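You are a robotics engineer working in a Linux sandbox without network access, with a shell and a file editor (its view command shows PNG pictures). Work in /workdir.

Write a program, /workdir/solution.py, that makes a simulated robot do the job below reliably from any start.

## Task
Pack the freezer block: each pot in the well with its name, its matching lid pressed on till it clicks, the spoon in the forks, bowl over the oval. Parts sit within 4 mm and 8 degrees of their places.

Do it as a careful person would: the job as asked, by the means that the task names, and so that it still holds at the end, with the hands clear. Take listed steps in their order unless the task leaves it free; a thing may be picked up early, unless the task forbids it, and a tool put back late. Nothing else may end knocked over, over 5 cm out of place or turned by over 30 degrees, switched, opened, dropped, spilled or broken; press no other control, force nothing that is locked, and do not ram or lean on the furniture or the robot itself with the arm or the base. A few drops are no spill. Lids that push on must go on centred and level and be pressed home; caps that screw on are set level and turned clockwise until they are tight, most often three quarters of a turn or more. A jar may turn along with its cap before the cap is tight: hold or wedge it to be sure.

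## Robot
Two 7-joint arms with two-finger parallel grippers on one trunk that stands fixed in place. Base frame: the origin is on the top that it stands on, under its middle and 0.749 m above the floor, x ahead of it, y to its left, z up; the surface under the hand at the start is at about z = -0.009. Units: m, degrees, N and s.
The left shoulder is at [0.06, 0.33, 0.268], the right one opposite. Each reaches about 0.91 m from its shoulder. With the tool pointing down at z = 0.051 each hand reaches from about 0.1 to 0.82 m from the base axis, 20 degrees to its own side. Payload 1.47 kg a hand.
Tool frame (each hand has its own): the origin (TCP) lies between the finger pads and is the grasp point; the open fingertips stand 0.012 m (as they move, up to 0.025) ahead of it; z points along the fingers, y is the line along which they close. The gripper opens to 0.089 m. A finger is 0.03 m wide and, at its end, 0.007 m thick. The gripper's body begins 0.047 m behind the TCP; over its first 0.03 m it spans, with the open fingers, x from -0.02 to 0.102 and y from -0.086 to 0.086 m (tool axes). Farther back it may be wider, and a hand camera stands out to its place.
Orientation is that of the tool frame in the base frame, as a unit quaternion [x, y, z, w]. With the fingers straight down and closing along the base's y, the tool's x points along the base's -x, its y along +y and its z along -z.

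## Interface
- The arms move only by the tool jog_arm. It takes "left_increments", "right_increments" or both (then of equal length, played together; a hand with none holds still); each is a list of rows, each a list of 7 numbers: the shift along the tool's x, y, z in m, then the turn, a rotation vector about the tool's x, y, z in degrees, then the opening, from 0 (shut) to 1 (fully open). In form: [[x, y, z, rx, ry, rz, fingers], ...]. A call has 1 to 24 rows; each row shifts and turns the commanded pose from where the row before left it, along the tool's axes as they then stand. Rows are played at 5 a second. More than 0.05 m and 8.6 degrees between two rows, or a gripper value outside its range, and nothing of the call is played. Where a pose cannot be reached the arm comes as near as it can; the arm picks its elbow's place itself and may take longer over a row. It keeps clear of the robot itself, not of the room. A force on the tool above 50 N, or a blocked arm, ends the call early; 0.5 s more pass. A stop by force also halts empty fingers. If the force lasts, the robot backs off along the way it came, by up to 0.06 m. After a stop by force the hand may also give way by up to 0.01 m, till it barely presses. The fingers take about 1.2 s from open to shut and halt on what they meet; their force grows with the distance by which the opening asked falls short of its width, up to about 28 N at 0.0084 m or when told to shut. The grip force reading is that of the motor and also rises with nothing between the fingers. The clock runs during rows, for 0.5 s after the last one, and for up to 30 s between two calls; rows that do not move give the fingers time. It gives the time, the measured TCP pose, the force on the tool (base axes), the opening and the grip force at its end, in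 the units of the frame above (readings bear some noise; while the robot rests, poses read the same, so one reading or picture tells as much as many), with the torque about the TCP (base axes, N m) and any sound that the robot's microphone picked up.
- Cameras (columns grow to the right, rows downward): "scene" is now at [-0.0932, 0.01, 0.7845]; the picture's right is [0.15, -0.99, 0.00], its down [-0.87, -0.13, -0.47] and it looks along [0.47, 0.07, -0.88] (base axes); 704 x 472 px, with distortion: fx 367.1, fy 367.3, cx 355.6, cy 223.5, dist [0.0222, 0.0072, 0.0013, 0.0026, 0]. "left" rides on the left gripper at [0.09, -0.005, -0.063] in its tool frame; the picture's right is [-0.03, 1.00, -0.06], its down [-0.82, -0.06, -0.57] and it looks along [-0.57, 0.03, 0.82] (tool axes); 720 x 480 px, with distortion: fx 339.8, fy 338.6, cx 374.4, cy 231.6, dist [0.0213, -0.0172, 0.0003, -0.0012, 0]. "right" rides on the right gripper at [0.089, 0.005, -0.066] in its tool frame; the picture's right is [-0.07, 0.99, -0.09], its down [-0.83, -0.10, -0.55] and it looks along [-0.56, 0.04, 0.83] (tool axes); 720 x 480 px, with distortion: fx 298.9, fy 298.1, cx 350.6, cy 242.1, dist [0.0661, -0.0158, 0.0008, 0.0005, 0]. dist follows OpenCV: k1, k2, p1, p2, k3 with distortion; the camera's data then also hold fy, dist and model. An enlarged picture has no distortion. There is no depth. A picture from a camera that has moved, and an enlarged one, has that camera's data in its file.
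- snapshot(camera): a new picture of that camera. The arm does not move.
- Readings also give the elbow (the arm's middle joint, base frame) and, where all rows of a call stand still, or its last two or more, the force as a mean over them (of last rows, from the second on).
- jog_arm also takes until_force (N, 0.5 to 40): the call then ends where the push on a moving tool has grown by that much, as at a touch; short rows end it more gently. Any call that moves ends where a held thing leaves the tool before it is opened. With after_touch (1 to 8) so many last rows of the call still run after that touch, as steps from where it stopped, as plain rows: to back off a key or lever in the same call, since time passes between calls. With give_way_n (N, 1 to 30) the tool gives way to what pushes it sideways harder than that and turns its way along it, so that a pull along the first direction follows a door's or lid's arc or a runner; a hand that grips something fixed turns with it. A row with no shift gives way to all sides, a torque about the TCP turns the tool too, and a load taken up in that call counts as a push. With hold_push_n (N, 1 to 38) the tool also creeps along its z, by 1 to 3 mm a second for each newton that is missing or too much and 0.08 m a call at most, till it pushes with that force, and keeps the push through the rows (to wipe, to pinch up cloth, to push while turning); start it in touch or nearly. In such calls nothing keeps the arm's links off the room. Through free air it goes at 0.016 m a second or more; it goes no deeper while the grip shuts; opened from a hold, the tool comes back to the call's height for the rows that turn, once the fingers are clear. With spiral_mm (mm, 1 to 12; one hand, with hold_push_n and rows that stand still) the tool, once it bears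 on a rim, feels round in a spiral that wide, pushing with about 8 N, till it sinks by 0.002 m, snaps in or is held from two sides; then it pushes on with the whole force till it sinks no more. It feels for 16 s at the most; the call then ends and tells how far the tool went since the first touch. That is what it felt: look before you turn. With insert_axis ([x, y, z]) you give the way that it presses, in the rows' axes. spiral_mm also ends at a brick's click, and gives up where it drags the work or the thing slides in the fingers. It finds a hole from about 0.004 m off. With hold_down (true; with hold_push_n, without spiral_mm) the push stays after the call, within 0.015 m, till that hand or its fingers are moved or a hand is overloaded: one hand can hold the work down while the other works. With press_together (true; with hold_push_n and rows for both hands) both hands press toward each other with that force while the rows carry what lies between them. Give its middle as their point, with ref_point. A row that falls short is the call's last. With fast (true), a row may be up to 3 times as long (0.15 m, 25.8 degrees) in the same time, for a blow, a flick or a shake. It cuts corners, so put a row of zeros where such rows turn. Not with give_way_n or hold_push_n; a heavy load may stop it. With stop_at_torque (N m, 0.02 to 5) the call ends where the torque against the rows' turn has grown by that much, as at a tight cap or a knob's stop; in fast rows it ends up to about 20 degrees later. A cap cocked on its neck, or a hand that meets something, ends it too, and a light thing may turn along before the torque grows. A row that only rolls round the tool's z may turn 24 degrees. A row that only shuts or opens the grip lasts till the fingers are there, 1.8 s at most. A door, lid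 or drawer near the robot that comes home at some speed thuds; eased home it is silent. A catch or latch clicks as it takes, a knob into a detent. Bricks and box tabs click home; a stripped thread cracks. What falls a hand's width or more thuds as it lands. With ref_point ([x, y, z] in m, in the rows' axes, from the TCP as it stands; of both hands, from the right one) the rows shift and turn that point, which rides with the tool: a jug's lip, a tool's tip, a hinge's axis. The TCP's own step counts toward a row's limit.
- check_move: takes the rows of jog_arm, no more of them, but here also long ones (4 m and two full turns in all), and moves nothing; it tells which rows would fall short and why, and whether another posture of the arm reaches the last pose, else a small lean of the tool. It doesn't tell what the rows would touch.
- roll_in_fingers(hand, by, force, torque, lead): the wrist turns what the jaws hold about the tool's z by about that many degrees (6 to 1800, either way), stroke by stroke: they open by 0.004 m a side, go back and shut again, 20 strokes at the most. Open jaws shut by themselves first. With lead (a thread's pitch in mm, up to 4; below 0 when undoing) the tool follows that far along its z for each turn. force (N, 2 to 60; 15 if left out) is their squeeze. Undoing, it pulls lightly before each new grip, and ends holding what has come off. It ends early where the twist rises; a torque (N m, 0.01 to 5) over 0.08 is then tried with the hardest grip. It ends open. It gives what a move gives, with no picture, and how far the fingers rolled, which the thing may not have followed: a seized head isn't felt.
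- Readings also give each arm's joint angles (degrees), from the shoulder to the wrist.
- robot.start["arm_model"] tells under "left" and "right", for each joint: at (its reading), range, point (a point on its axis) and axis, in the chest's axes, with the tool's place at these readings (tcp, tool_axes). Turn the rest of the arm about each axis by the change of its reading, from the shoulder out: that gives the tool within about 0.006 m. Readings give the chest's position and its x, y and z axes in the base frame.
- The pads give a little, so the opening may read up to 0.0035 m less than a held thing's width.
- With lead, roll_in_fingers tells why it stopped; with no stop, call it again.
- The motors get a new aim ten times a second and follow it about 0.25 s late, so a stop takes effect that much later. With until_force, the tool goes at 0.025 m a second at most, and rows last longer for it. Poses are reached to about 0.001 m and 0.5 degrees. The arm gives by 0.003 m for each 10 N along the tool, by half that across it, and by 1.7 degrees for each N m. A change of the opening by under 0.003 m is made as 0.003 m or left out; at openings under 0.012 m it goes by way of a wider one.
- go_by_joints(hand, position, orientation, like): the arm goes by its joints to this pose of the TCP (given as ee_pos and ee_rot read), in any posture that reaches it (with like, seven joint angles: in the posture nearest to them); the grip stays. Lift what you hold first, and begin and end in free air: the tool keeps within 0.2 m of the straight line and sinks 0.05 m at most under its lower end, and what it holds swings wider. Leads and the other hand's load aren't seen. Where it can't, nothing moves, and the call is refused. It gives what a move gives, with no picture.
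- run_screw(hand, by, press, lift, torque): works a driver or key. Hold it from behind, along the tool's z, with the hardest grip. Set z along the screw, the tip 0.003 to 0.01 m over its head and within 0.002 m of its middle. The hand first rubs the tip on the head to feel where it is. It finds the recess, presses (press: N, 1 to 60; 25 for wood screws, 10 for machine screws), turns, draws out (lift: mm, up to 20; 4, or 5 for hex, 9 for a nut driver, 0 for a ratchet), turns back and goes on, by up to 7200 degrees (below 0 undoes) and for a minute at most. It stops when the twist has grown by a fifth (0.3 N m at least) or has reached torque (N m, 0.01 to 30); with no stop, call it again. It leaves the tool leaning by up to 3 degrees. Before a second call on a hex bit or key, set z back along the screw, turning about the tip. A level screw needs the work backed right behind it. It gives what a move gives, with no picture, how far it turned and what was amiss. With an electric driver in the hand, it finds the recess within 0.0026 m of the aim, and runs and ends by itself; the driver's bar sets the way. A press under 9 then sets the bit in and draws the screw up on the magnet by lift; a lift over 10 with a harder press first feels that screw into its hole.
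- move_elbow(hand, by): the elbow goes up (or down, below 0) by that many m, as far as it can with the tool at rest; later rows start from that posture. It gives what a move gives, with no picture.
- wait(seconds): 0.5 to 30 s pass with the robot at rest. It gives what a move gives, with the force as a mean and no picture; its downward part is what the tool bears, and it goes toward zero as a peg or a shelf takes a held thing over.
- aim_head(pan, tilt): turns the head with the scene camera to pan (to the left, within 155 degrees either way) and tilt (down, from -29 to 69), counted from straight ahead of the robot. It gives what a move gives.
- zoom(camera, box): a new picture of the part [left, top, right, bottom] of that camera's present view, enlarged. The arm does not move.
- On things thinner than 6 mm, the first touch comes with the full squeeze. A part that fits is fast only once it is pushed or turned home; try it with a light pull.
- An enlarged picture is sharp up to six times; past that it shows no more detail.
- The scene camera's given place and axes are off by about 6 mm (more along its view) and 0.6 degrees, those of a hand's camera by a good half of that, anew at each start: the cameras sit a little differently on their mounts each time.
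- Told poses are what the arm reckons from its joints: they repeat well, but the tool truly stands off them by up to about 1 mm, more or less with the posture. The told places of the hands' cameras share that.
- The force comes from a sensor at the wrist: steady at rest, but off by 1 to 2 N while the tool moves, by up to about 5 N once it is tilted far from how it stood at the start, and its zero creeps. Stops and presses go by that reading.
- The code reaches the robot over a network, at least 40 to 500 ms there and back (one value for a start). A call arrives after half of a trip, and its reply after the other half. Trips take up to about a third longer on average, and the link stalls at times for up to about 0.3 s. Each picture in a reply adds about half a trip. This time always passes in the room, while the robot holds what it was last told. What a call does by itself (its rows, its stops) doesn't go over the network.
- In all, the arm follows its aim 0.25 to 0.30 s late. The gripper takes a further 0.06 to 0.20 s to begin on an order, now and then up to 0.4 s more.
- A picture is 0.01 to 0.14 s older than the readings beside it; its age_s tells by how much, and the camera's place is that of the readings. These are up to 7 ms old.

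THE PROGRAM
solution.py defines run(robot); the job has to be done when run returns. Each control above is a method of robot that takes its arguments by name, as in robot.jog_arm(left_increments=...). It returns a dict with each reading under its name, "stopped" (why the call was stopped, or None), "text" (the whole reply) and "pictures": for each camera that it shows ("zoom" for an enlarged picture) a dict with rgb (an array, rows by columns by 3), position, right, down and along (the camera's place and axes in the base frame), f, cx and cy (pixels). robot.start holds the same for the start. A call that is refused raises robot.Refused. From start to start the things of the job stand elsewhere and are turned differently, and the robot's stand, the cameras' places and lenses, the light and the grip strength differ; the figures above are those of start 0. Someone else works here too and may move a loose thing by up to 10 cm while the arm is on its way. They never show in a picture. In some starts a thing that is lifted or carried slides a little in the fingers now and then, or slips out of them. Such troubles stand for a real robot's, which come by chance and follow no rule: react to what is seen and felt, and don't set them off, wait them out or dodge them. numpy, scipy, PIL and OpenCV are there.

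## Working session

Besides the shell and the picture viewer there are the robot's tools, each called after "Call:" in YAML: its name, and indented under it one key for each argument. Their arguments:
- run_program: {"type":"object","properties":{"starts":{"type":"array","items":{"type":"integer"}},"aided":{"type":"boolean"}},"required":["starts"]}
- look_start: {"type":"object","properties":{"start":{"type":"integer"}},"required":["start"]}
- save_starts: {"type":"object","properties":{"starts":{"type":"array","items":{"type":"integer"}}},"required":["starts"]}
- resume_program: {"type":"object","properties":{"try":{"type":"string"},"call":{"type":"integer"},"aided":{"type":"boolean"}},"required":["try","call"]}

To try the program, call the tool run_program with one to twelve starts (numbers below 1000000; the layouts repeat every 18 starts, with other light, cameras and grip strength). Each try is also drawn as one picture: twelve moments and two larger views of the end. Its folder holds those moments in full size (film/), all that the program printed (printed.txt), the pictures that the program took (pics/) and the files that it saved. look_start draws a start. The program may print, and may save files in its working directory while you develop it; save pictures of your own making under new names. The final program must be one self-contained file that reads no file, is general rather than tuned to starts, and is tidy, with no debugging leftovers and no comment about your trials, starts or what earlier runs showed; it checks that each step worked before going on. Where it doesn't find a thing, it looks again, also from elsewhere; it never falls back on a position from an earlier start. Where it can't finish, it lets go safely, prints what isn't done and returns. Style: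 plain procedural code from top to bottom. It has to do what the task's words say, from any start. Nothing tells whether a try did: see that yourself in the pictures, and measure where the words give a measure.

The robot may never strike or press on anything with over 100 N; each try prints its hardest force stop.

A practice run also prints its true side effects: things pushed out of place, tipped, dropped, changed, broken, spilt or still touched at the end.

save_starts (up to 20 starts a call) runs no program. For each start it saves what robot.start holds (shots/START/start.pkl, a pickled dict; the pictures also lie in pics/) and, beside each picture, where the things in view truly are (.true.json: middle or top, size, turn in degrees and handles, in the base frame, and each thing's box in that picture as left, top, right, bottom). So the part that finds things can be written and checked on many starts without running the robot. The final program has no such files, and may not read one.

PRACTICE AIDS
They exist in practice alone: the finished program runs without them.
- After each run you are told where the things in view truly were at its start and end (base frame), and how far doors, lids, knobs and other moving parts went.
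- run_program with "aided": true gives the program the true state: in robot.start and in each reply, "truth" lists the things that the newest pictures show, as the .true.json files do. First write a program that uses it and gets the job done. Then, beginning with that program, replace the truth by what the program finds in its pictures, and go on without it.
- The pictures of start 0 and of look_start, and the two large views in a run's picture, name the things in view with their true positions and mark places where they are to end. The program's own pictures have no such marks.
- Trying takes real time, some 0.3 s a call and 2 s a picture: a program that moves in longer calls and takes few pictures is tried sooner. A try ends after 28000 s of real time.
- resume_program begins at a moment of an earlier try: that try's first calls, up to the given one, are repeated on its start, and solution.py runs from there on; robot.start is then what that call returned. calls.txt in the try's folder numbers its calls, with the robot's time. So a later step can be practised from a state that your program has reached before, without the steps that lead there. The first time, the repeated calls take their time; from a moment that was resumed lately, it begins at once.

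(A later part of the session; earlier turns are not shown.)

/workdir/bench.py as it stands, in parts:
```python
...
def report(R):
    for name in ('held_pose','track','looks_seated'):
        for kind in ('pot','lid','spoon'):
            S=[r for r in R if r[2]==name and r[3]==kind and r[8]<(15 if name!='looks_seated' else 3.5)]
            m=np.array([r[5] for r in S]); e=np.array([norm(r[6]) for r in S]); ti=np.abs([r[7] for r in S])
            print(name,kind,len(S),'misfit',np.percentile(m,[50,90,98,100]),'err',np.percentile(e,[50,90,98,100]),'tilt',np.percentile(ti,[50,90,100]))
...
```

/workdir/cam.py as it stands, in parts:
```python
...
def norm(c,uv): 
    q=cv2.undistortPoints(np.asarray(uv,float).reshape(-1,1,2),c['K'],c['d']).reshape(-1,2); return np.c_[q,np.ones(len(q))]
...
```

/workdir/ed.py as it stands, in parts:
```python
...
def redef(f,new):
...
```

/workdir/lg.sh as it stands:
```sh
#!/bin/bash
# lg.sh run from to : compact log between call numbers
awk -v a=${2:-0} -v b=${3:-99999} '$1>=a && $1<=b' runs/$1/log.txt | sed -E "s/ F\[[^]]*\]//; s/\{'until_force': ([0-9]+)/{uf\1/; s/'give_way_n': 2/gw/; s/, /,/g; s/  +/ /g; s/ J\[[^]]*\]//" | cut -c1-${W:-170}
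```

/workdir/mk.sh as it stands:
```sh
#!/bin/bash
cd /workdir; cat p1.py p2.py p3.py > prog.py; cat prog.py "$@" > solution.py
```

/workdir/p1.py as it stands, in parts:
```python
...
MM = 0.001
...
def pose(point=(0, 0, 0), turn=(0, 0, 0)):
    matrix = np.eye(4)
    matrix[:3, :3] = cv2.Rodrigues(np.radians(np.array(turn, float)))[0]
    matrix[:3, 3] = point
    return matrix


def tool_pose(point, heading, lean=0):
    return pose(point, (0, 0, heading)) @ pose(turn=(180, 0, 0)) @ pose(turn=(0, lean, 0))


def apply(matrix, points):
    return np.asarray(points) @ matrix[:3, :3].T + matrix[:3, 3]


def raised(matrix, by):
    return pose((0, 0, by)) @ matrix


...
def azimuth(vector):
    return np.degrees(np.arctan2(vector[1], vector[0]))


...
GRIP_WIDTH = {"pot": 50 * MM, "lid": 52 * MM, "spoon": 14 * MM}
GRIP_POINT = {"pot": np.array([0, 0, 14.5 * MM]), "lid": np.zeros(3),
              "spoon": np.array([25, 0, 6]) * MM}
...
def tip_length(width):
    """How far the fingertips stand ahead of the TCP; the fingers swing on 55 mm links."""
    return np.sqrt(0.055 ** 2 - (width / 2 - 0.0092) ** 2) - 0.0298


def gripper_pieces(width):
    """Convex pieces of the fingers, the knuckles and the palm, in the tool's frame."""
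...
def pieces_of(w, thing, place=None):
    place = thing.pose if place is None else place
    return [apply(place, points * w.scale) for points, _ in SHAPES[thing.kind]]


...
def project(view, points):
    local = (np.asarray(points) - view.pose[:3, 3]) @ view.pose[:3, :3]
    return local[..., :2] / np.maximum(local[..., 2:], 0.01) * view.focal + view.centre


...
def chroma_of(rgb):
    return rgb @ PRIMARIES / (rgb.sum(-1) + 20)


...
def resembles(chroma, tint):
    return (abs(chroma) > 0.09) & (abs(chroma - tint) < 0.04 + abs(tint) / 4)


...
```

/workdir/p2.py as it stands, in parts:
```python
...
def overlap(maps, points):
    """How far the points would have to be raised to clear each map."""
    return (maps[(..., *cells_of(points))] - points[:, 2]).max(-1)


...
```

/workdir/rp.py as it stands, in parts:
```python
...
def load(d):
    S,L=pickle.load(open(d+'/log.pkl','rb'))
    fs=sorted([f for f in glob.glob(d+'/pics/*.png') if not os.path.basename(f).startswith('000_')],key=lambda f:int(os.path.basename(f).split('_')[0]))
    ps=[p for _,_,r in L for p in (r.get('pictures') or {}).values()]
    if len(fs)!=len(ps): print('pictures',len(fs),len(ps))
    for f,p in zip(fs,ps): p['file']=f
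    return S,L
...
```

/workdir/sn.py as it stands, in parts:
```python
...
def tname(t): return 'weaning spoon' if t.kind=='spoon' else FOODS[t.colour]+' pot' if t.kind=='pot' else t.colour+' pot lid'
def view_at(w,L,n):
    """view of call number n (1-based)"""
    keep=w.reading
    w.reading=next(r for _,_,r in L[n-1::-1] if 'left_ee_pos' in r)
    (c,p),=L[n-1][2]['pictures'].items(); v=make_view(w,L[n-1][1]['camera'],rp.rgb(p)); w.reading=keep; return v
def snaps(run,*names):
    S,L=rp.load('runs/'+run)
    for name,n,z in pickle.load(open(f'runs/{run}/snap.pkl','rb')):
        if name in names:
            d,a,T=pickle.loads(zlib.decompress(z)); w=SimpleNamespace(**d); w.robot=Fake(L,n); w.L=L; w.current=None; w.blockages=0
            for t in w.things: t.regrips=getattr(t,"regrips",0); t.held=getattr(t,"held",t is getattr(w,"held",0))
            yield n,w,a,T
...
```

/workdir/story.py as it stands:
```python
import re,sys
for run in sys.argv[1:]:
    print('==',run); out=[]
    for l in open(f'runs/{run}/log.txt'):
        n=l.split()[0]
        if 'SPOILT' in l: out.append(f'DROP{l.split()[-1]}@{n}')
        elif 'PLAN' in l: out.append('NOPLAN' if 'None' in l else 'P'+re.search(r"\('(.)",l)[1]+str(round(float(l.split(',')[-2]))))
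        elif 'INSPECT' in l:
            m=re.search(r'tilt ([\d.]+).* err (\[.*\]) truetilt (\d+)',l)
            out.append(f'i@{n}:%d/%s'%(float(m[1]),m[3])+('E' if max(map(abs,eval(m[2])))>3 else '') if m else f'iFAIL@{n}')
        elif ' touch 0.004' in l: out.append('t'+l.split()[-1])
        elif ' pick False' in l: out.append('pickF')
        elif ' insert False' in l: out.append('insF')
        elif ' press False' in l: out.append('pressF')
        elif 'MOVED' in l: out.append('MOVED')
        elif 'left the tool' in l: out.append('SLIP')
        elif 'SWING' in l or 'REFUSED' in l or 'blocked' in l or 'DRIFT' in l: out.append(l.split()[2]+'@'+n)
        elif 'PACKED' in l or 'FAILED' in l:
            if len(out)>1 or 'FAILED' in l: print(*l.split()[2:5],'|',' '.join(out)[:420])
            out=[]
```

Call:
run_program:
  starts: [19,21,22,25,30,31,32,33,34,35]
  aided: true

```text
start 19: the program ran to its end; ended at 597 s after 373 calls; force stops 0; side effects: none; picture: runs/023_start19/film.png
truly, at the start (base frame, m): freezer block middle [0.35, 0.057, 0.017], turned -90.0 degrees; carrot pot middle [0.531, 0.15, 0.021], turned -57.0 degrees; pea pot middle [0.171, 0.152, 0.021], turned 120.0 degrees; beetroot pot middle [0.457, 0.235, 0.021], turned 14.0 degrees; pumpkin pot middle [0.297, 0.341, 0.021], turned -150.0 degrees; tomato pot middle [0.258, 0.427, 0.021], turned -138.0 degrees; lentil pot middle [0.486, 0.376, 0.021], turned 124.0 degrees; weaning spoon middle [0.322, -0.217, 0.006], turned 84.0 degrees; orange pot lid middle [0.256, -0.122, 0.005], turned 152.0 degrees; green pot lid middle [0.545, -0.341, 0.005], turned 140.0 degrees; purple pot lid middle [0.466, -0.136, 0.005], turned -162.0 degrees; yellow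 pot lid middle [0.137, 0.023, 0.005], turned 157.0 degrees; red pot lid middle [0.245, -0.215, 0.005], turned -87.0 degrees; brown pot lid middle [0.597, 0.006, 0.005], turned 140.0 degrees; desk calendar middle [0.668, 0.595, 0.064], turned -93.0 degrees
truly, at the end (base frame, m): freezer block middle [0.349, 0.055, 0.017], turned -89.0 degrees; carrot pot middle [0.407, 0.131, 0.029], turned -56.0 degrees; pea pot middle [0.408, 0.057, 0.029], turned 94.0 degrees; beetroot pot middle [0.409, -0.018, 0.029], turned -35.0 degrees; pumpkin pot middle [0.33, 0.131, 0.029], turned 171.0 degrees; tomato pot middle [0.331, 0.054, 0.029], turned -180.0 degrees; lentil pot middle [0.331, -0.021, 0.029], turned 70.0 degrees; weaning spoon middle [0.27, 0.056, 0.029], turned -89.0 degrees; orange pot lid middle [0.407, 0.131, 0.051], turned -177.0 degrees; green pot lid middle [0.408, 0.057, 0.051], turned -172.0 degrees; purple pot lid middle [0.409, -0.018, 0.051], turned -151.0 degrees; yellow pot lid middle [0.33, 0.131, 0.051], turned 179.0 degrees; red pot lid middle [0.331, 0.054, 0.051], turned -51.0 degrees; brown pot lid middle [0.331, -0.021, 0.051], turned 118.0 degrees
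The freezer block is packed.
calls 373 cpu 43

start 21: the program ran to its end; ended at 793 s after 562 calls; force stops 0; side effects: none; picture: runs/023_start21/film.png
truly, at the start (base frame, m): freezer block middle [0.32, 0.098, 0.012], turned -86.0 degrees; carrot pot middle [0.111, 0.171, 0.017], turned 40.0 degrees; pea pot middle [0.252, 0.492, 0.017], turned -69.0 degrees; beetroot pot middle [0.298, 0.412, 0.017], turned 90.0 degrees; pumpkin pot middle [0.531, 0.325, 0.017], turned 14.0 degrees; tomato pot middle [0.211, 0.29, 0.017], turned 107.0 degrees; lentil pot middle [0.526, 0.171, 0.017], turned 162.0 degrees; weaning spoon middle [0.284, -0.321, 0.0], turned -91.0 degrees; orange pot lid middle [0.118, -0.07, -0.001], turned -155.0 degrees; green pot lid middle [0.393, -0.128, -0.001], turned 98.0 degrees; purple pot lid middle [0.469, 0.069, -0.001], turned -18.0 degrees; yellow pot lid middle [0.451, -0.261, -0.001], turned -45.0 degrees; red pot lid middle [0.613, -0.146, -0.001], turned 67.0 degrees; brown pot lid middle [0.57, 0.032, -0.001], turned -100.0 degrees
truly, at the end (base frame, m): freezer block middle [0.32, 0.098, 0.012], turned -86.0 degrees; carrot pot middle [0.38, 0.184, 0.025], turned 72.0 degrees; pea pot middle [0.385, 0.101, 0.025], turned -137.0 degrees; beetroot pot middle [0.39, 0.019, 0.025], turned 19.0 degrees; pumpkin pot middle [0.265, 0.285, 0.018], turned 40.0 degrees; tomato pot middle [0.3, 0.097, 0.025], turned 106.0 degrees; lentil pot middle [0.305, 0.013, 0.025], turned 98.0 degrees; weaning spoon middle [0.233, 0.092, 0.025], turned -86.0 degrees; orange pot lid middle [0.38, 0.184, 0.049], turned -147.0 degrees; green pot lid middle [0.385, 0.101, 0.049], turned 103.0 degrees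; purple pot lid middle [0.39, 0.019, 0.049], turned -25.0 degrees; yellow pot lid middle [0.451, -0.261, -0.001], turned -45.0 degrees; red pot lid middle [0.3, 0.097, 0.049], turned 103.0 degrees; brown pot lid middle [0.305, 0.013, 0.049], turned -124.0 degrees
Not done: pumpkin pot, pumpkin lid
calls 559 cpu 62

start 22: the program ran to its end; ended at 814 s after 436 calls; force stops 0; side effects: none; picture: runs/023_start22/film.png
truly, at the start (base frame, m): freezer block middle [0.219, 0.026, 0.012], turned -81.0 degrees; carrot pot middle [0.599, 0.12, 0.017], turned -132.0 degrees; pea pot middle [0.435, 0.384, 0.017], turned -1.0 degrees; beetroot pot middle [0.586, 0.275, 0.017], turned -36.0 degrees; pumpkin pot middle [0.231, 0.374, 0.017], turned -6.0 degrees; tomato pot middle [0.157, 0.249, 0.017], turned -44.0 degrees; lentil pot middle [0.306, 0.227, 0.017], turned 140.0 degrees; weaning spoon middle [0.321, -0.427, 0.0], turned -10.0 degrees; orange pot lid middle [0.487, -0.166, -0.001], turned -77.0 degrees; green pot lid middle [0.4, -0.172, -0.001], turned 141.0 degrees; purple pot lid middle [0.389, 0.256, -0.001], turned 45.0 degrees; yellow pot lid middle [0.25, -0.285, -0.001], turned -166.0 degrees; red pot lid middle [0.595, 0.009, -0.001], turned 45.0 degrees; brown pot lid middle [0.395, -0.038, -0.001], turned 115.0 degrees
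truly, at the end (base frame, m): freezer block middle [0.219, 0.026, 0.012], turned -81.0 degrees; carrot pot middle [0.273, 0.122, 0.026], turned -155.0 degrees; pea pot middle [0.285, 0.035, 0.026], turned -56.0 degrees; beetroot pot middle [0.299, -0.05, 0.026], turned -82.0 degrees; pumpkin pot middle [0.185, 0.108, 0.026], turned -50.0 degrees; tomato pot middle [0.199, 0.022, 0.026], turned -42.0 degrees; lentil pot middle [0.212, -0.064, 0.026], turned 90.0 degrees; weaning spoon middle [0.13, 0.013, 0.026], turned -81.0 degrees; orange pot lid middle [0.273, 0.122, 0.051], turned -34.0 degrees; green pot lid middle [0.285, 0.035, 0.051], turned 137.0 degrees; purple pot lid middle [0.299, -0.05, 0.051], turned 11.0 degrees; yellow pot lid middle [0.185, 0.108, 0.051], turned 154.0 degrees; red pot lid middle [0.199, 0.022, 0.051], turned 39.0 degrees; brown pot lid middle [0.212, -0.064, 0.051], turned 82.0 degrees
The freezer block is packed.
calls 435 cpu 46

start 25: the program ran to its end; ended at 626 s after 356 calls; force stops 0; side effects: none; picture: runs/023_start25/film.png
truly, at the start (base frame, m): freezer block middle [0.266, -0.197, 0.011], turned 147.0 degrees; carrot pot middle [0.221, 0.063, 0.015], turned -51.0 degrees; pea pot middle [0.469, 0.074, 0.015], turned 152.0 degrees; beetroot pot middle [0.153, 0.033, 0.015], turned 145.0 degrees; pumpkin pot middle [0.381, -0.009, 0.015], turned 56.0 degrees; tomato pot middle [0.221, 0.19, 0.015], turned -75.0 degrees; lentil pot middle [0.409, 0.187, 0.015], turned 11.0 degrees; weaning spoon middle [0.518, -0.581, -0.001], turned 127.0 degrees; orange pot lid middle [0.379, -0.642, -0.002], turned -101.0 degrees; green pot lid middle [0.473, -0.148, -0.002], turned 58.0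 degrees; purple pot lid middle [0.568, -0.283, -0.002], turned -104.0 degrees; red pot lid middle [0.396, -0.463, -0.002], turned 94.0 degrees; brown pot lid middle [0.61, -0.431, -0.002], turned -168.0 degrees
truly, at the end (base frame, m): freezer block middle [0.267, -0.198, 0.011], turned 147.0 degrees; carrot pot middle [0.301, -0.293, 0.023], turned -104.0 degrees; pea pot middle [0.233, -0.251, 0.023], turned 111.0 degrees; beetroot pot middle [0.168, -0.206, 0.023], turned 102.0 degrees; pumpkin pot middle [0.345, -0.225, 0.023], turned 28.0 degrees; tomato pot middle [0.279, -0.181, 0.023], turned -109.0 degrees; lentil pot middle [0.212, -0.137, 0.023], turned -33.0 degrees; weaning spoon middle [0.313, -0.128, 0.023], turned 147.0 degrees; orange pot lid middle [0.301, -0.293, 0.046], turned -49.0 degrees; green pot lid middle [0.233, -0.251, 0.046], turned 54.0 degrees; purple pot lid middle [0.168, -0.206, 0.046], turned -46.0 degrees; yellow pot lid middle [0.345, -0.225, 0.046], turned 109.0 degrees; red pot lid middle [0.279, -0.181, 0.046], turned 165.0 degrees; brown pot lid middle [0.212, -0.137, 0.046], turned -138.0 degrees
The freezer block is packed.
calls 356 cpu 37

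start 30: the program ran to its end; ended at 576 s after 399 calls; force stops 0; side effects: none; picture: runs/023_start30/film.png
truly, at the start (base frame, m): freezer block middle [0.256, -0.019, 0.014], turned -91.0 degrees; carrot pot middle [0.219, 0.311, 0.019], turned 70.0 degrees; pea pot middle [0.013, 0.147, 0.019], turned -71.0 degrees; beetroot pot middle [0.337, 0.195, 0.019], turned -161.0 degrees; pumpkin pot middle [0.491, 0.323, 0.019], turned -91.0 degrees; tomato pot middle [0.449, 0.185, 0.019], turned -133.0 degrees; lentil pot middle [0.537, -0.056, 0.019], turned 92.0 degrees; weaning spoon middle [0.39, -0.478, 0.002], turned -128.0 degrees; orange pot lid middle [0.432, -0.28, 0.001], turned 118.0 degrees; green pot lid middle [0.328, -0.252, 0.001], turned 35.0 degrees; yellow pot lid middle [0.582, -0.254, 0.001], turned -77.0 degrees; red pot lid middle [0.227, -0.241, 0.001], turned -103.0 degrees; brown pot lid middle [0.455, -0.077, 0.001], turned -44.0 degrees
truly, at the end (base frame, m): freezer block middle [0.256, -0.02, 0.014], turned -91.0 degrees; carrot pot middle [0.322, 0.063, 0.027], turned 42.0 degrees; pea pot middle [0.321, -0.021, 0.027], turned -27.0 degrees; beetroot pot middle [0.319, -0.102, 0.027], turned -177.0 degrees; pumpkin pot middle [0.236, 0.063, 0.027], turned -138.0 degrees; tomato pot middle [0.235, -0.02, 0.027], turned -152.0 degrees; lentil pot middle [0.235, -0.103, 0.027], turned 111.0 degrees; weaning spoon middle [0.169, -0.017, 0.027], turned -91.0 degrees; orange pot lid middle [0.322, 0.063, 0.051], turned 162.0 degrees; green pot lid middle [0.321, -0.021, 0.051], turned 17.0 degrees; purple pot lid middle [0.319, -0.102, 0.051], turned -157.0 degrees; yellow pot lid middle [0.236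, 0.063, 0.051], turned -2.0 degrees; red pot lid middle [0.235, -0.02, 0.051], turned -110.0 degrees; brown pot lid middle [0.235, -0.103, 0.051], turned -79.0 degrees
The freezer block is packed.
calls 399 cpu 43

start 31: the program ran to its end; ended at 741 s after 490 calls; force stops 0; side effects: none; picture: runs/023_start31/film.png
truly, at the start (base frame, m): freezer block middle [0.286, -0.137, 0.015], turned 164.0 degrees; carrot pot middle [0.218, 0.07, 0.02], turned -5.0 degrees; pea pot middle [0.288, 0.046, 0.02], turned -77.0 degrees; beetroot pot middle [-0.002, 0.124, 0.02], turned -166.0 degrees; pumpkin pot middle [0.349, 0.233, 0.02], turned -22.0 degrees; tomato pot middle [0.244, 0.23, 0.02], turned 33.0 degrees; lentil pot middle [0.388, 0.085, 0.02], turned -133.0 degrees; weaning spoon middle [-0.053, -0.441, 0.004], turned 1.0 degrees; orange pot lid middle [-0.051, -0.234, 0.003], turned -76.0 degrees; green pot lid middle [0.324, -0.499, 0.003], turned 34.0 degrees; purple pot lid middle [0.04, -0.131, 0.003], turned 31.0 degrees; red pot lid middle [0.264, -0.352, 0.003], turned -146.0 degrees; brown pot lid middle [0.47, -0.406, 0.003], turned 14.0 degrees
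truly, at the end (base frame, m): freezer block middle [0.286, -0.137, 0.015], turned 164.0 degrees; carrot pot middle [0.346, -0.217, 0.028], turned -64.0 degrees; pea pot middle [0.27, -0.196, 0.028], turned -94.0 degrees; beetroot pot middle [0.194, -0.173, 0.028], turned -137.0 degrees; pumpkin pot middle [0.368, -0.14, 0.028], turned -41.0 degrees; tomato pot middle [0.292, -0.117, 0.028], turned 1.0 degrees; lentil pot middle [0.216, -0.095, 0.028], turned -158.0 degrees; weaning spoon middle [0.309, -0.057, 0.028], turned 163.0 degrees; orange pot lid middle [0.346, -0.217, 0.051], turned 132.0 degrees; green pot lid middle [0.27, -0.196, 0.051], turned 92.0 degrees; purple pot lid middle [0.194, -0.173, 0.051], turned 16.0 degrees; yellow pot lid middle [0.368, -0.14, 0.051], turned -126.0 degrees; red pot lid middle [0.292, -0.117, 0.051], turned -98.0 degrees; brown pot lid middle [0.216, -0.095, 0.051], turned 60.0 degrees
The freezer block is packed.
calls 488 cpu 57

start 32: the program ran to its end; ended at 628 s after 383 calls; force stops 0; side effects: none; picture: runs/023_start32/film.png
truly, at the start (base frame, m): freezer block middle [0.391, -0.058, 0.011], turned -75.0 degrees; carrot pot middle [0.155, 0.178, 0.016], turned 113.0 degrees; pea pot middle [0.449, 0.148, 0.016], turned 98.0 degrees; beetroot pot middle [0.259, 0.359, 0.016], turned 136.0 degrees; pumpkin pot middle [0.302, 0.145, 0.016], turned -116.0 degrees; tomato pot middle [0.599, 0.174, 0.016], turned 98.0 degrees; lentil pot middle [0.425, 0.211, 0.016], turned -30.0 degrees; weaning spoon middle [0.528, -0.445, 0.0], turned -80.0 degrees; orange pot lid middle [0.291, -0.266, -0.001], turned 6.0 degrees; green pot lid middle [0.613, -0.24, -0.001], turned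 -129.0 degrees; purple pot lid middle [0.546, -0.029, -0.001], turned 10.0 degrees; yellow pot lid middle [0.183, -0.138, -0.001], turned -142.0 degrees; red pot lid middle [0.372, -0.504, -0.001], turned 175.0 degrees; brown pot lid middle [0.431, -0.307, -0.001], turned 113.0 degrees
truly, at the end (base frame, m): freezer block middle [0.389, -0.055, 0.011], turned -76.0 degrees; carrot pot middle [0.432, 0.039, 0.024], turned 85.0 degrees; pea pot middle [0.452, -0.04, 0.024], turned 85.0 degrees; beetroot pot middle [0.471, -0.118, 0.024], turned 65.0 degrees; pumpkin pot middle [0.35, 0.018, 0.024], turned -131.0 degrees; tomato pot middle [0.37, -0.059, 0.024], turned 60.0 degrees; lentil pot middle [0.39, -0.139, 0.024], turned -44.0 degrees; weaning spoon middle [0.306, -0.076, 0.024], turned -76.0 degrees; orange pot lid middle [0.432, 0.039, 0.048], turned 41.0 degrees; green pot lid middle [0.452, -0.04, 0.048], turned -71.0 degrees; purple pot lid middle [0.471, -0.118, 0.048], turned 41.0 degrees; yellow pot lid middle [0.35, 0.018, 0.048], turned -95.0 degrees; red pot lid middle [0.37, -0.059, 0.048], turned -95.0 degrees; brown pot lid middle [0.39, -0.139, 0.048], turned 175.0 degrees
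The freezer block is packed.
calls 382 cpu 49

start 33: the program ran to its end; ended at 895 s after 480 calls; force stops 1, the hardest at 50 N; side effects: none; picture: runs/023_start33/film.png
truly, at the start (base frame, m): freezer block middle [0.276, 0.131, 0.016], turned -179.0 degrees; carrot pot middle [0.482, 0.208, 0.02], turned -80.0 degrees; pea pot middle [0.083, 0.087, 0.02], turned -18.0 degrees; beetroot pot middle [0.511, 0.307, 0.02], turned 113.0 degrees; pumpkin pot middle [0.331, 0.393, 0.02], turned -11.0 degrees; lentil pot middle [0.429, -0.017, 0.02], turned -55.0 degrees; weaning spoon middle [0.388, -0.276, 0.005], turned 26.0 degrees; orange pot lid middle [0.431, -0.115, 0.004], turned -163.0 degrees; green pot lid middle [0.127, -0.026, 0.004], turned -101.0 degrees; purple pot lid middle [0.223, -0.36, 0.004], turned -126.0 degrees; yellow pot lid middle [0.283, -0.016, 0.004], turned -83.0 degrees; red pot lid middle [0.113, -0.227, 0.004], turned -118.0 degrees; brown pot lid middle [0.197, -0.267, 0.004], turned -31.0 degrees; desk calendar middle [0.556, 0.559, 0.068], turned -93.0 degrees
truly, at the end (base frame, m): freezer block middle [0.272, 0.129, 0.016], turned 180.0 degrees; carrot pot middle [0.349, 0.069, 0.028], turned -97.0 degrees; pea pot middle [0.273, 0.069, 0.028], turned -44.0 degrees; beetroot pot middle [0.197, 0.071, 0.028], turned 84.0 degrees; pumpkin pot middle [0.349, 0.147, 0.028], turned -55.0 degrees; tomato pot middle [0.273, 0.148, 0.028], turned 103.0 degrees; lentil pot middle [0.198, 0.148, 0.028], turned -44.0 degrees; weaning spoon middle [0.272, 0.208, 0.028], turned 180.0 degrees; orange pot lid middle [0.349, 0.069, 0.05], turned -159.0 degrees; green pot lid middle [0.273, 0.069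, 0.05], turned -88.0 degrees; purple pot lid middle [0.197, 0.071, 0.05], turned -84.0 degrees; yellow pot lid middle [0.349, 0.147, 0.05], turned -49.0 degrees; red pot lid middle [0.273, 0.148, 0.05], turned -149.0 degrees; brown pot lid middle [0.198, 0.148, 0.05], turned -91.0 degrees
The freezer block is packed.
calls 474 cpu 48

start 34: the program ran to its end; ended at 706 s after 400 calls; force stops 0; side effects: none; picture: runs/023_start34/film.png
truly, at the start (base frame, m): freezer block middle [0.361, -0.074, 0.018], turned -86.0 degrees; carrot pot middle [0.585, 0.056, 0.022], turned 18.0 degrees; pea pot middle [0.206, 0.105, 0.022], turned -105.0 degrees; beetroot pot middle [0.319, 0.16, 0.022], turned 169.0 degrees; pumpkin pot middle [0.536, -0.045, 0.022], turned -17.0 degrees; tomato pot middle [0.216, -0.088, 0.022], turned 153.0 degrees; lentil pot middle [0.367, 0.313, 0.022], turned -60.0 degrees; weaning spoon middle [0.512, -0.442, 0.006], turned 74.0 degrees; orange pot lid middle [0.358, -0.527, 0.005], turned -179.0 degrees; green pot lid middle [0.179, -0.241, 0.005], turned -110.0 degrees; yellow pot lid middle [0.392, -0.364, 0.005], turned -153.0 degrees; red pot lid middle [0.537, -0.116, 0.005], turned -70.0 degrees; brown pot lid middle [0.544, -0.23, 0.005], turned 174.0 degrees
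truly, at the end (base frame, m): freezer block middle [0.362, -0.074, 0.018], turned -86.0 degrees; carrot pot middle [0.419, 0.011, 0.03], turned 9.0 degrees; pea pot middle [0.425, -0.071, 0.03], turned -132.0 degrees; beetroot pot middle [0.43, -0.15, 0.03], turned 151.0 degrees; pumpkin pot middle [0.336, 0.006, 0.03], turned 5.0 degrees; tomato pot middle [0.342, -0.075, 0.03], turned 137.0 degrees; lentil pot middle [0.348, -0.155, 0.03], turned -102.0 degrees; weaning spoon middle [0.277, -0.079, 0.03], turned -86.0 degrees; orange pot lid middle [0.419, 0.011, 0.054], turned -108.0 degrees; green pot lid middle [0.425, -0.071, 0.054], turned -77.0 degrees; purple pot lid middle [0.43, -0.15, 0.054], turned 138.0 degrees; yellow pot lid middle [0.336, 0.006, 0.054], turned -101.0 degrees; red pot lid middle [0.342, -0.075, 0.054], turned -58.0 degrees; brown pot lid middle [0.348, -0.155, 0.054], turned -149.0 degrees
The freezer block is packed.
calls 400 cpu 43

start 35: the program ran to its end; ended at 664 s after 420 calls; force stops 0; side effects: none; picture: runs/023_start35/film.png
truly, at the start (base frame, m): freezer block middle [0.384, 0.01, 0.011], turned -85.0 degrees; carrot pot middle [0.572, -0.05, 0.016], turned -115.0 degrees; pea pot middle [0.073, 0.229, 0.016], turned 156.0 degrees; beetroot pot middle [0.218, -0.084, 0.016], turned 154.0 degrees; pumpkin pot middle [0.318, 0.381, 0.016], turned 162.0 degrees; tomato pot middle [0.46, 0.271, 0.016], turned -4.0 degrees; lentil pot middle [0.23, 0.245, 0.016], turned -172.0 degrees; weaning spoon middle [0.399, -0.243, -0.001], turned 81.0 degrees; orange pot lid middle [0.295, -0.217, -0.002], turned -157.0 degrees; green pot lid middle [0.612, -0.134, -0.002], turned 99.0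 degrees; purple pot lid middle [0.388, -0.468, -0.002], turned -93.0 degrees; yellow pot lid middle [0.592, -0.23, -0.002], turned -156.0 degrees; red pot lid middle [0.14, 0.033, -0.002], turned 105.0 degrees; brown pot lid middle [0.139, -0.251, -0.002], turned -97.0 degrees
truly, at the end (base frame, m): freezer block middle [0.384, 0.01, 0.011], turned -85.0 degrees; carrot pot middle [0.444, 0.102, 0.025], turned -94.0 degrees; pea pot middle [0.451, 0.016, 0.025], turned -158.0 degrees; beetroot pot middle [0.459, -0.07, 0.025], turned 180.0 degrees; pumpkin pot middle [0.356, 0.093, 0.025], turned 107.0 degrees; tomato pot middle [0.363, 0.008, 0.025], turned -29.0 degrees; lentil pot middle [0.37, -0.078, 0.025], turned 146.0 degrees; weaning spoon middle [0.294, 0.003, 0.025], turned -86.0 degrees; orange pot lid middle [0.444, 0.102, 0.049], turned -137.0 degrees; green pot lid middle [0.451, 0.016, 0.049], turned 132.0 degrees; purple pot lid middle [0.459, -0.07, 0.049], turned -18.0 degrees; yellow pot lid middle [0.356, 0.093, 0.049], turned -81.0 degrees; red pot lid middle [0.363, 0.008, 0.049], turned 123.0 degrees; brown pot lid middle [0.37, -0.078, 0.049], turned -135.0 degrees
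The freezer block is packed.
calls 420 cpu 52
```

```bash
cd /workdir; python3 story.py 023_start{19,21,22,25,30,31,32,33,34,35}
```

```text
== 023_start19
PACKED beetroot pot | Pl0 SLIP i@139:0/0 Pl0
== 023_start21
PACKED tomato pot | Pr-10 SLIP i@98:0/0 Pr0
PACKED carrot pot | REFUSED@119 SWING@119 REFUSED@119 SWING@119 REFUSED@119 SWING@119 Pl-20
FAILED pumpkin pot | Pl0 SLIP i@180:0/0 Pr0 SLIP iFAIL@202 iFAIL@217 SWING@227 iFAIL@231 iFAIL@248 SWING@259 iFAIL@261
FAILED pumpkin pot | iFAIL@448 SWING@459 iFAIL@463 iFAIL@479 SWING@490 iFAIL@492
FAILED pumpkin pot | iFAIL@510 iFAIL@525 SWING@536 iFAIL@540 SWING@553 iFAIL@555
== 023_start22
PACKED carrot pot | Pl0 MOVED pickF Pl0
PACKED carrot lid | REFUSED@240 SWING@240 Pr0
PACKED pumpkin lid | Pl-10 insF insF insF i@336:0/0 t-0.4 Pr0
PACKED spoon [130.1, | Pr0 Pr0
== 023_start25
== 023_start30
PACKED carrot lid | Pr0 SLIP i@267:0/0 t0.1 Pr0
== 023_start31
PACKED pumpkin pot | Pl0 SLIP i@197:0/0 Pr0 SLIP i@216:21/22 Pl10
PACKED beetroot lid | Pl-10 i@358:0/0 REFUSED@359 SWING@359 REFUSED@359 SWING@359 t-0.5 Pr-10
PACKED spoon [309.0, | Pr-27 SLIP i@467:0/0 Pr-27
== 023_start32
PACKED carrot pot | REFUSED@95 SWING@95 Pr10
PACKED beetroot pot | Pl-10 SLIP i@133:0/0 Pl0
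PACKED pumpkin pot | Pl0 SLIP i@169:90/87 Pl60
== 023_start33
PACKED pea pot | REFUSED@95 SWING@95 REFUSED@116 SWING@116 Pr0
PACKED tomato lid | REFUSED@254 SWING@254 Pl-27 SLIP pickF REFUSED@276 SWING@276 i@280:0/0 t-0.7 REFUSED@290 SWING@290 Pl-27 pickF SLIP REFUSED@313 SWING@313 i@317:1/0 t-2.5 Pr-27
== 023_start34
PACKED pumpkin pot | Pl0 MOVED pickF Pr0
== 023_start35
PACKED lentil pot | Pr0 i@169:0/0 Pr-10
PACKED pumpkin lid | Pr-10 SLIP i@307:0/0 t0.1 Pl0
PACKED lentil lid | Pl-20 SLIP i@366:0/0 t0.1 Pl-20
```

```bash
cd /workdir && W=200 ./lg.sh 023_start21 165 250 | grep -v "survey.*lid\|survey spoon\|walls"
```

```text
166 229s track pumpkin pot [532.9,326.4,17.0] tilt 0.0 err [1.9,1.4,-0.0] truetilt 0 0.07
167 232s move True {uf6} left [533.0,326.1,45.8] w63.1 off [0.1,-0.3,0.2]
168 234s pick True left [533.1,326.1,46.0] w50.9
171 238s STOP stopped in row 14 (left hand): the held thing left the tool; the commanded pose is now the measured one
171 238s move False {} left [296.8,248.3,84.2] w37.2 off [-0.5,70.5,-0.5]
180 251s block True [344.1,99.6,18.0] -86.13
180 251s INSPECT True pumpkin pot [335.6,281.4,17.0] tilt 0.0 TUMBLED err [1.6,-0.6,-0.0] truetilt 0 0.07
184 264s PLAN pumpkin pot ('right',[65.73,0.67,0.05,4.27,0.0,0.0,0.0])
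185 264s track pumpkin pot [333.6,281.3,17.0] tilt 0.0 err [-0.4,-0.7,-0.0] truetilt 0 0.05
187 267s track pumpkin pot [333.4,281.4,17.0] tilt 0.0 err [-0.6,-0.6,-0.0] truetilt 0 0.04
188 270s move True {uf6} right [333.5,281.6,45.7] w62.3 off [0.1,0.2,0.1]
189 271s pick True right [333.6,281.6,45.8] w51.7
192 274s STOP stopped in row 6 (right hand): the held thing left the tool; the commanded pose is now the measured one
192 274s move False {} right [300.9,212.9,84.0] w37.6 off [4.4,33.7,-0.5]
202 289s block True [344.0,98.9,18.0] -86.15
202 289s INSPECT False pumpkin pot ? 1.0
211 292s sight scene [('lid',[-0.1,0.81],0.33,36,0.25),('lid',[-0.1,0.75],0.39,36,0.25),('lid',[0.55,0.84],0.45,36,0.19),('lid',[0.51,0.79],0.33,36,0.19),('lid',[0.28,0.29],0.54,49,0.25),('lid',[0.23,
211 292s survey pumpkin pot [263.9,280.9,17.0] tilt 0.0 TUMBLED err [-1.1,-4.1,-1.0] truetilt 87
211 292s survey lentil pot [526.7,169.1,17.0] tilt 0.0 err [0.7,-1.9,-0.0] truetilt 0
217 304s INSPECT False pumpkin pot ? 1.0
224 307s sight scene [('lid',[-0.1,0.81],0.33,36,0.25),('lid',[-0.1,0.75],0.39,36,0.25),('lid',[0.55,0.84],0.45,36,0.19),('lid',[0.51,0.79],0.33,36,0.19),('lid',[0.23,0.84],0.48,36,0.21)]
224 307s survey pumpkin pot [-100.3,773.1,17.0] tilt 0.0 TUMBLED err [-365.3,488.1,-1.0] truetilt 87
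224 307s survey lentil pot [526.7,169.1,17.0] tilt 0.0 err [0.7,-1.9,-0.0] truetilt 0
227 315s SWING FAILED [109.89,0.52,0.18,0.0,0.0,-8.0,-0.0] left [-85.9,771.5,178.4] w88.9
231 325s INSPECT False pumpkin pot ? 0.48
241 334s sight scene [('lid',[0.55,0.84],0.45,36,0.19),('lid',[0.51,0.79],0.33,36,0.19),('lid',[0.23,0.84],0.48,35,0.21),('lid',[-0.1,0.75],0.39,36,0.25),('lid',[0.65,0.63],0.46,24,0.14)]
241 334s survey pumpkin pot [-103.1,716.0,17.0] tilt 0.0 TUMBLED err [-368.1,431.0,-1.0] truetilt 87
241 334s survey lentil pot [526.7,169.1,17.0] tilt 0.0 err [0.7,-1.9,-0.0] truetilt 0
248 347s INSPECT False pumpkin pot ? 0.46
```

```bash
cd /workdir && cat t6.py; W=230 ./lg.sh 023_start33 252 320 | grep -v "survey.*lid\|survey spoon\|walls"
```

```text
from sn import *
import sys,time
def cv(w,point):
    n=w.robot.n; V=[]
    while len(V)<3 and w.L[n][0]!='check_move' and w.L[n][1].get('camera')!='scene':
        n+=1
        if w.L[n-1][0]=='snapshot': V.append(view_at(w,w.L,n)); w.T.update({x['name']:x for x in w.L[n-1][2].get('truth',[])})
    return V
prog.close_views=cv
for run in sys.argv[1:]:
    for n,w,a,T in snaps(run,'inspect'):
        if run=='016_start13' and n>760: break
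        t,=a; w.T=T; t0=time.time(); r=inspect(w,t); tt=T.get(tname(t))
        print(run,n,name_of(t),r,r and ((t.pose[:3,3]-(tt['centre'] if tt else 0))*1e3,round(tilt_of(t.pose)),bool(is_seated(w,t))),tt and tt['tilt'],round(time.time()-t0))
252 462s HEARD snap
252 462s move False {uf35} left [273.1,69.6,80.4] w12.9 off [1.4,-0.8,31.8]
253 464s press True True
253 464s PACKED pea lid [271.4,70.7,50.8] tilt 0.0 err [-0.6,1.7,0.8] truetilt 0
254 467s REFUSED go_by_joints it found no way there; nothing moved
254 467s SWING FAILED [-77.17,0.52,0.17,117.17,-0.0,-20.0,-0.0] left [271.3,70.9,159.7] w14.1
256 469s PLAN tomato lid ('left',[-71.38,0.54,0.03,91.38,-0.0,-27.0,-0.0])
257 469s track tomato lid [113.8,-226.2,4.9] tilt 0.0 err [0.8,0.8,0.9] truetilt 0 0.02
259 472s track tomato lid [112.9,-226.5,4.9] tilt 0.0 err [-0.1,0.5,0.9] truetilt 0 0.02
260 476s move True {uf6} left [127.8,-221.5,29.6] w61.9 off [-0.3,-0.6,0.6]
261 479s STOP stopped in row 1 (left hand): the held thing left the tool; the commanded pose is now the measured one
261 479s move False {} left [129.5,-223.4,33.9] w35.3 off [1.5,-2.3,4.7]
261 479s pick False left [129.5,-223.4,33.9] w35.3
276 508s REFUSED go_by_joints it found no way there; nothing moved
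276 508s SWING FAILED [-84.57,0.4,0.17,0.0,0.0,22.0,0.0] left [177.7,-195.4,177.1] w88.9
280 517s INSPECT True tomato lid [109.5,-230.8,4.9] tilt 0.0 TUMBLED err [-0.5,0.2,0.9] truetilt 0 0.05
286 530s move True {uf6} right [107.8,-232.6,51.0] w4.6 off [-0.2,-0.3,-0.5]
287 533s move False {uf3} right [107.7,-231.9,38.8] w4.6 off [-0.3,0.4,13.3]
287 533s touch 0.004 right -0.7
290 542s REFUSED go_by_joints it found no way there; nothing moved
290 542s SWING FAILED [-78.43,0.51,0.17,128.43,-0.0,-20.0,-0.0] left [397.7,238.2,494.2] w88.9
292 545s PLAN tomato lid ('left',[-72.09,0.52,0.03,102.09,-0.0,-27.0,-0.0])
293 545s track tomato lid [110.9,-230.6,4.9] tilt 0.0 err [0.9,0.4,0.9] truetilt 0 0.02
295 549s track tomato lid [110.1,-230.9,4.9] tilt 0.0 err [0.1,0.1,0.9] truetilt 0 0.02
296 552s move True {uf6} left [123.9,-222.0,29.1] w61.9 off [-0.1,0.8,0.1]
297 554s STOP stopped in row 1 (left hand): the force on the tool passed its limit at 50 N (the readings are from after the stop); the commanded pose is now the measured one
297 554s move False {} left [125.7,-223.5,35.0] w31.2 off [1.7,-0.9,6.0]
297 554s pick False left [125.7,-223.5,35.0] w31.2
298 555s STOP stopped in row 2 (left hand): the held thing left the tool; the commanded pose is now the measured one
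298 555s move False {} left [124.6,-223.1,55.4] w36.1 off [-1.1,0.4,-91.7]
313 586s REFUSED go_by_joints it found no way there; nothing moved
313 586s SWING FAILED [-84.9,0.4,0.17,0.0,0.0,22.0,-0.0] left [175.1,-200.5,177.4] w88.5
317 595s INSPECT True tomato lid [107.0,-232.8,6.9] tilt 1.1 TUMBLED err [0.0,1.2,2.9] truetilt 0 0.06
```

```bash
cd /workdir && export OMP_NUM_THREADS=1 OPENBLAS_NUM_THREADS=1; cat > t8.py <<'EOF'
from sn import *
import sys
run,N=sys.argv[1],int(sys.argv[2])
def cv(w,point):
    n=w.robot.n; V=[]
    while len(V)<3 and w.L[n][0]!='check_move' and w.L[n][1].get('camera')!='scene':
        n+=1
        if w.L[n-1][0]=='snapshot': V.append(view_at(w,w.L,n)); w.T.update({x['name']:x for x in w.L[n-1][2].get('truth',[])})
    return V
n,w,a,T=[s for s in snaps(run,'inspect') if s[0]<N][-1]
t,=a; w.T=T; V=cv(w,None); c=np.array(T[tname(t)]['centre']); print(n,t.pose[:3,3],c,'tint',np.angle(t.tint,deg=True),abs(t.tint))
ims=[]
for v in V:
    p=project(v,c).astype(int); r=resembles(chroma_of(v.rgb),t.tint)
    cut=lambda im:cv2.getRectSubPix(np.uint8(np.clip(im,0,255)),(200,200),tuple(map(float,p)))
    ims.append(np.vstack([cut(v.rgb[...,::-1]),cut(np.dstack([r*255]*3))]))
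    ch=chroma_of(np.float32(cut(v.rgb)))[70:130,70:130]; ch=ch[abs(ch)>.1]; print(v.camera,np.percentile(np.angle(ch,deg=True),[10,50,90]),np.percentile(abs(ch),[10,50,90]))
cv2.imwrite('o.png',cv2.resize(np.hstack(ims),None,fx=1.5,fy=1.5))
EOF
python3 t8.py 023_start21 202
```

```text
193 [0.3  0.21 0.06] [0.27 0.28 0.02] tint 47.466147883592974 0.3631011328361189
left [49.84 51.15 52.07] [0.17 0.21 0.22]
left [47.55 50.54 51.53] [0.16 0.23 0.27]
left [50.48 51.05 52.41] [0.17 0.18 0.18]
```

View /workdir/o.png

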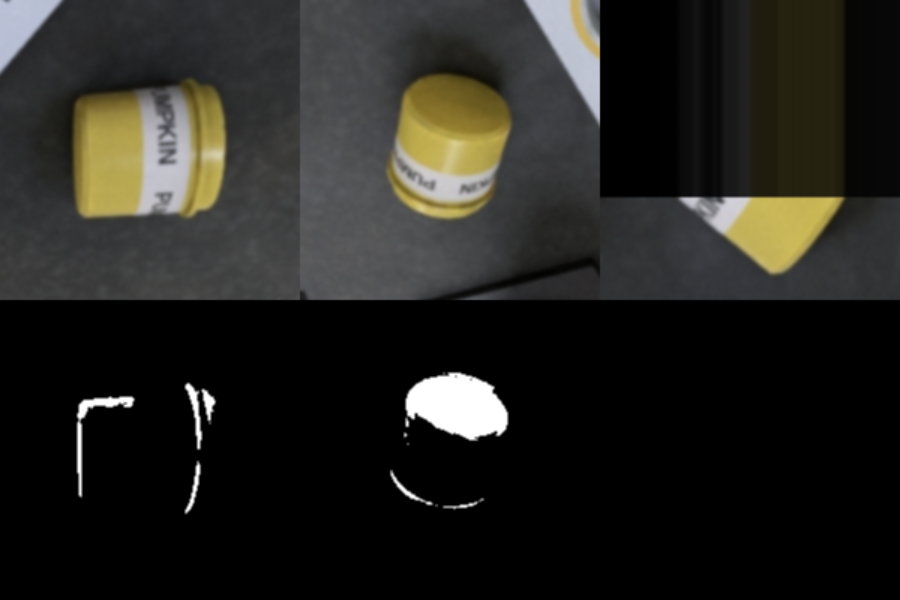

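```bash
cd /workdir && export OMP_NUM_THREADS=1 OPENBLAS_NUM_THREADS=1; cat > e1.py <<'EOF'
from ed import *
redef('p1.py','''
def resembles(chroma, tint):
    """Whether a colour has the tint's hue; glare and the cameras change its saturation a lot."""
    ratio = chroma / tint
    return (abs(chroma) > 0.09) & (abs(ratio.imag) < 0.22 * ratio.real) & (abs(ratio.real - 1) < 0.58)
''')
redef('p2.py','''
def grasps_of(w, room, thing, lean):
    """Tool poses that close across the thing's axis; in a tight spot, off centre or askew."""
    axis = thing.pose[:3, 0 if thing.kind == "spoon" else 2]
    headings = range(0, 360, 10) if norm(axis[:2]) < 0.12 else azimuth(axis) + np.array([0, 180])
    skews = (0, -20, 20) if thing.kind == "lid" and len(headings) == 2 else (0,)
    shift = 0 if thing.kind == "pot" else np.clip(0.4 * lean, -10, 10)
    ways = list(product(skews, (9, 3), (shift, -11, 11), [0]))
    if thing.kind == "spoon":
        ways = [(0, 9, shift, along) for along in (0, -11, 11, -22, 22, -35, 35)]
    width = GRIP_WIDTH[thing.kind] * w.scale
    floor = np.vstack(pieces_of(w, thing))[:, 2].min() + 2 * MM
    finger, tip = gripper_pieces(width)[0], tip_length(width)
    for heading in headings:
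        for skew, depth, shift, along in ways:
            point = apply(thing.pose, GRIP_POINT[thing.kind] * w.scale + (along * MM, 0, 0))
            tool = tool_pose(point, heading + skew, lean) @ pose((shift * MM, 0, depth * MM - tip))
            tool = raised(tool, max(0, floor - apply(tool, finger)[:, 2].min()))
            between_pads = apply(inv(tool), point)[2] < tip
            if between_pads and overlap(room.gripping[0], apply(tool, room.body)) < 0:
                yield tool
                if overlap(room.gripping[1], apply(tool, room.body)) < 0:
                    break
''')
EOF
python3 e1.py; ./mk.sh dev.py; cat bench.py cmp.py; nproc; ls *.pkl
```

```text
from sn import *
import sys,glob,os
from multiprocessing import Pool
def cases(f):
    for name,n,d,a,v,T in pickle.load(open(f,'rb')):
        v.rgb=np.float32(v.rgb); v.hidden=np.float32(v.hidden); yield name,n,SimpleNamespace(**d),a,v,T
def one(name,w,a,v):
    if name=='held_pose':
        hand,t,held,_=a; tool=measured(w,hand); start=tool@held
        fr=np.vstack([np.c_[tool[:3, :3].T, np.zeros((3, 3))], np.r_[0, 0, 0, tool[:3, 1]]])
        return t,start,fit_pose(w,t,[v],start,fr,stiffness=.3)
    if name=='track':
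        t=a[1]; return t,t.pose,fit_pose(w,t,[v],t.pose,SLIDING if t.kind=='spoon' or abs(t.pose[2,2])<.9 else SLIDING[:2])
    t=a[0]; return t,seat_of(w,t),fit_pose(w,t,[v],seat_of(w,t),SLIDING,stiffness=.1)
def do(f):
    cv2.setNumThreads(1); R=[]
    for name,n,w,a,v,T in cases(f):
        t,start,(p,m)=one(name,w,a,v)
        R.append((os.path.basename(f)[:-4],n,name,t.kind,t.colour,m,(p[:3,3]-T['centre'])*1e3,tilt_of(p)-T['tilt'],norm(start[:3,3]-T['centre'])*1e3,v.camera))
    return R
def report(R):
    for name in ('held_pose','track','looks_seated'):
        for kind in ('pot','lid','spoon'):
            S=[r for r in R if r[2]==name and r[3]==kind and r[8]<(15 if name!='looks_seated' else 3.5)]
            m=np.array([r[5] for r in S]); e=np.array([norm(r[6]) for r in S]); ti=np.abs([r[7] for r in S])
            print(name,kind,len(S),'misfit',np.percentile(m,[50,90,98,100]),'err',np.percentile(e,[50,90,98,100]),'tilt',np.percentile(ti,[50,90,100]))
if __name__=='__main__':
    R=sum(Pool(2).map(do,sorted(glob.glob('bench/*.pkl'))),[]); pickle.dump(R,open(sys.argv[1],'wb')); report(R)
import pickle,sys,numpy as np
from numpy.linalg import norm
A,B=(pickle.load(open(f,'rb')) for f in sys.argv[1:3])
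for a,b in zip(A,B):
    if abs(norm(a[6])-norm(b[6]))>1 and min(a[5],b[5])<.45: print(*a[:5],a[9],'misfit %.2f->%.2f err %.1f->%.1f start %.1f'%(a[5],b[5],norm(a[6]),norm(b[6]),a[8]))
1
b0.pkl
b1.pkl
ba0.pkl
col.pkl
w0.pkl
```

```bash
cd /workdir && export OMP_NUM_THREADS=1 OPENBLAS_NUM_THREADS=1; time python3 bench.py b2.pkl; python3 cmp.py b1.pkl b2.pkl; python3 -c "
import bench,pickle; bench.report(pickle.load(open('b1.pkl','rb')))" | cut -c1-110
```

```text
held_pose pot 130 misfit [0.04 0.09 0.2  0.31] err [ 1.34  2.55  6.74 11.21] tilt [ 0.66  2.03 13.23]
held_pose lid 107 misfit [0.02 0.04 0.06 0.09] err [1.15 1.8  2.2  2.56] tilt [ 0.57  1.47 12.73]
held_pose spoon 66 misfit [0.29 0.71 0.74 1.86] err [ 8.21 16.86 17.38 17.82] tilt [ 1.94  4.78 59.94]
track pot 242 misfit [0.05 0.1  0.5  0.51] err [1.13 2.78 4.26 5.81] tilt [ 0.    7.42 10.85]
track lid 210 misfit [0.03 0.08 0.12 0.21] err [0.91 1.7  2.21 2.8 ] tilt [0.   0.   3.15]
track spoon 134 misfit [0.08 0.18 0.19 0.27] err [1.06 2.84 3.85 3.98] tilt [ 0.    0.   12.56]
looks_seated pot 113 misfit [0.06 0.09 0.9  1.55] err [0.9  1.59 2.82 8.09] tilt [0. 0. 0.]
looks_seated lid 173 misfit [0.1  0.13 0.15 0.26] err [1.22 2.43 2.87 3.17] tilt [0. 0. 0.]
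looks_seated spoon 33 misfit [0.08 0.11 0.57 0.59] err [ 0.93  1.92  8.96 21.05] tilt [0. 0. 0.]
021_start2 161 held_pose pot brown left misfit 0.06->0.16 err 0.2->1.9 start 0.2
held_pose pot 130 misfit [0.04 0.09 0.2  0.31] err [ 1.34  2.54  6.75 11.21] tilt [ 0.66  2.05 13.23]
held_pose lid 107 misfit [0.02 0.03 0.06 0.1 ] err [1.19 1.82 2.41 2.56] tilt [ 0.57  1.49 12.72]
held_pose spoon 66 misfit [0.3  0.71 0.74 1.87] err [ 8.21 16.86 17.38 17.82] tilt [ 1.94  4.67 59.94]
track pot 242 misfit [0.05 0.1  0.5  0.51] err [1.13 2.79 4.26 5.81] tilt [ 0.    7.42 10.85]
track lid 210 misfit [0.03 0.08 0.11 0.15] err [0.91 1.68 2.2  3.58] tilt [0.   0.   3.15]
track spoon 134 misfit [0.08 0.18 0.19 0.27] err [1.06 2.84 3.85 3.98] tilt [ 0.    0.   12.56]
looks_seated pot 113 misfit [0.06 0.09 0.9  1.55] err [0.9  1.59 2.82 8.09] tilt [0. 0. 0.]
looks_seated lid 173 misfit [0.09 0.12 0.15 0.25] err [1.22 2.38 2.87 3.14] tilt [0. 0. 0.]
looks_seated spoon 33 misfit [0.08 0.11 0.61 0.61] err [ 0.93  1.91  8.38 19.81] tilt [0. 0. 0.]
real	0m36.085s
user	1m4.027s
sys	0m4.927s
```

```bash
cd /workdir && export OMP_NUM_THREADS=1 OPENBLAS_NUM_THREADS=1; python3 t6.py 023_start{21,31,32} 2>&1 | sed 's/array//' | cut -c1-120
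```

```text
023_start21 88 tomato pot True (([ 2.24, -0.08, -0.01]), 0, False) 0 4
023_start21 172 pumpkin pot True (([ 1.61, -0.64, -0.01]), 0, False) 0 3
023_start21 193 pumpkin pot True (([ 3.17, -1.88,  0.9 ]), 90, False) 87 3
023_start21 211 pumpkin pot True (([ 2.72, -0.54,  0.88]), 90, False) 87 4
023_start21 224 pumpkin pot False False 87 0
023_start21 241 pumpkin pot False False 87 4
023_start21 255 pumpkin pot False False 87 0
023_start21 441 pumpkin pot True (([ 2.79, -0.65,  0.95]), 90, False) 87 4
023_start21 456 pumpkin pot False False 87 0
023_start21 472 pumpkin pot False False 87 4
023_start21 486 pumpkin pot False False 87 0
023_start21 504 pumpkin pot True (([ 2.76, -0.72,  0.91]), 90, False) 87 4
023_start21 518 pumpkin pot False False 87 4
023_start21 533 pumpkin pot False False 87 0
023_start21 549 pumpkin pot False False 87 0
023_start31 188 pumpkin pot True (([-0.03, -0.06,  0.46]), 0, False) 0 3
023_start31 208 pumpkin pot True (([-0.35,  0.44,  1.21]), 21, False) 22 4
023_start31 343 beetroot lid True (([-0.21,  0.14,  0.68]), 0, False) 0 2
023_start31 459 spoon True (([-0.51,  0.78,  0.67]), 0, False) 0 3
023_start32 125 beetroot pot True (([ 0.4 ,  0.  , -0.09]), 0, False) 0 3
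023_start32 161 pumpkin pot True (([-0.27, -0.08,  0.84]), 90, False) 87 3
```

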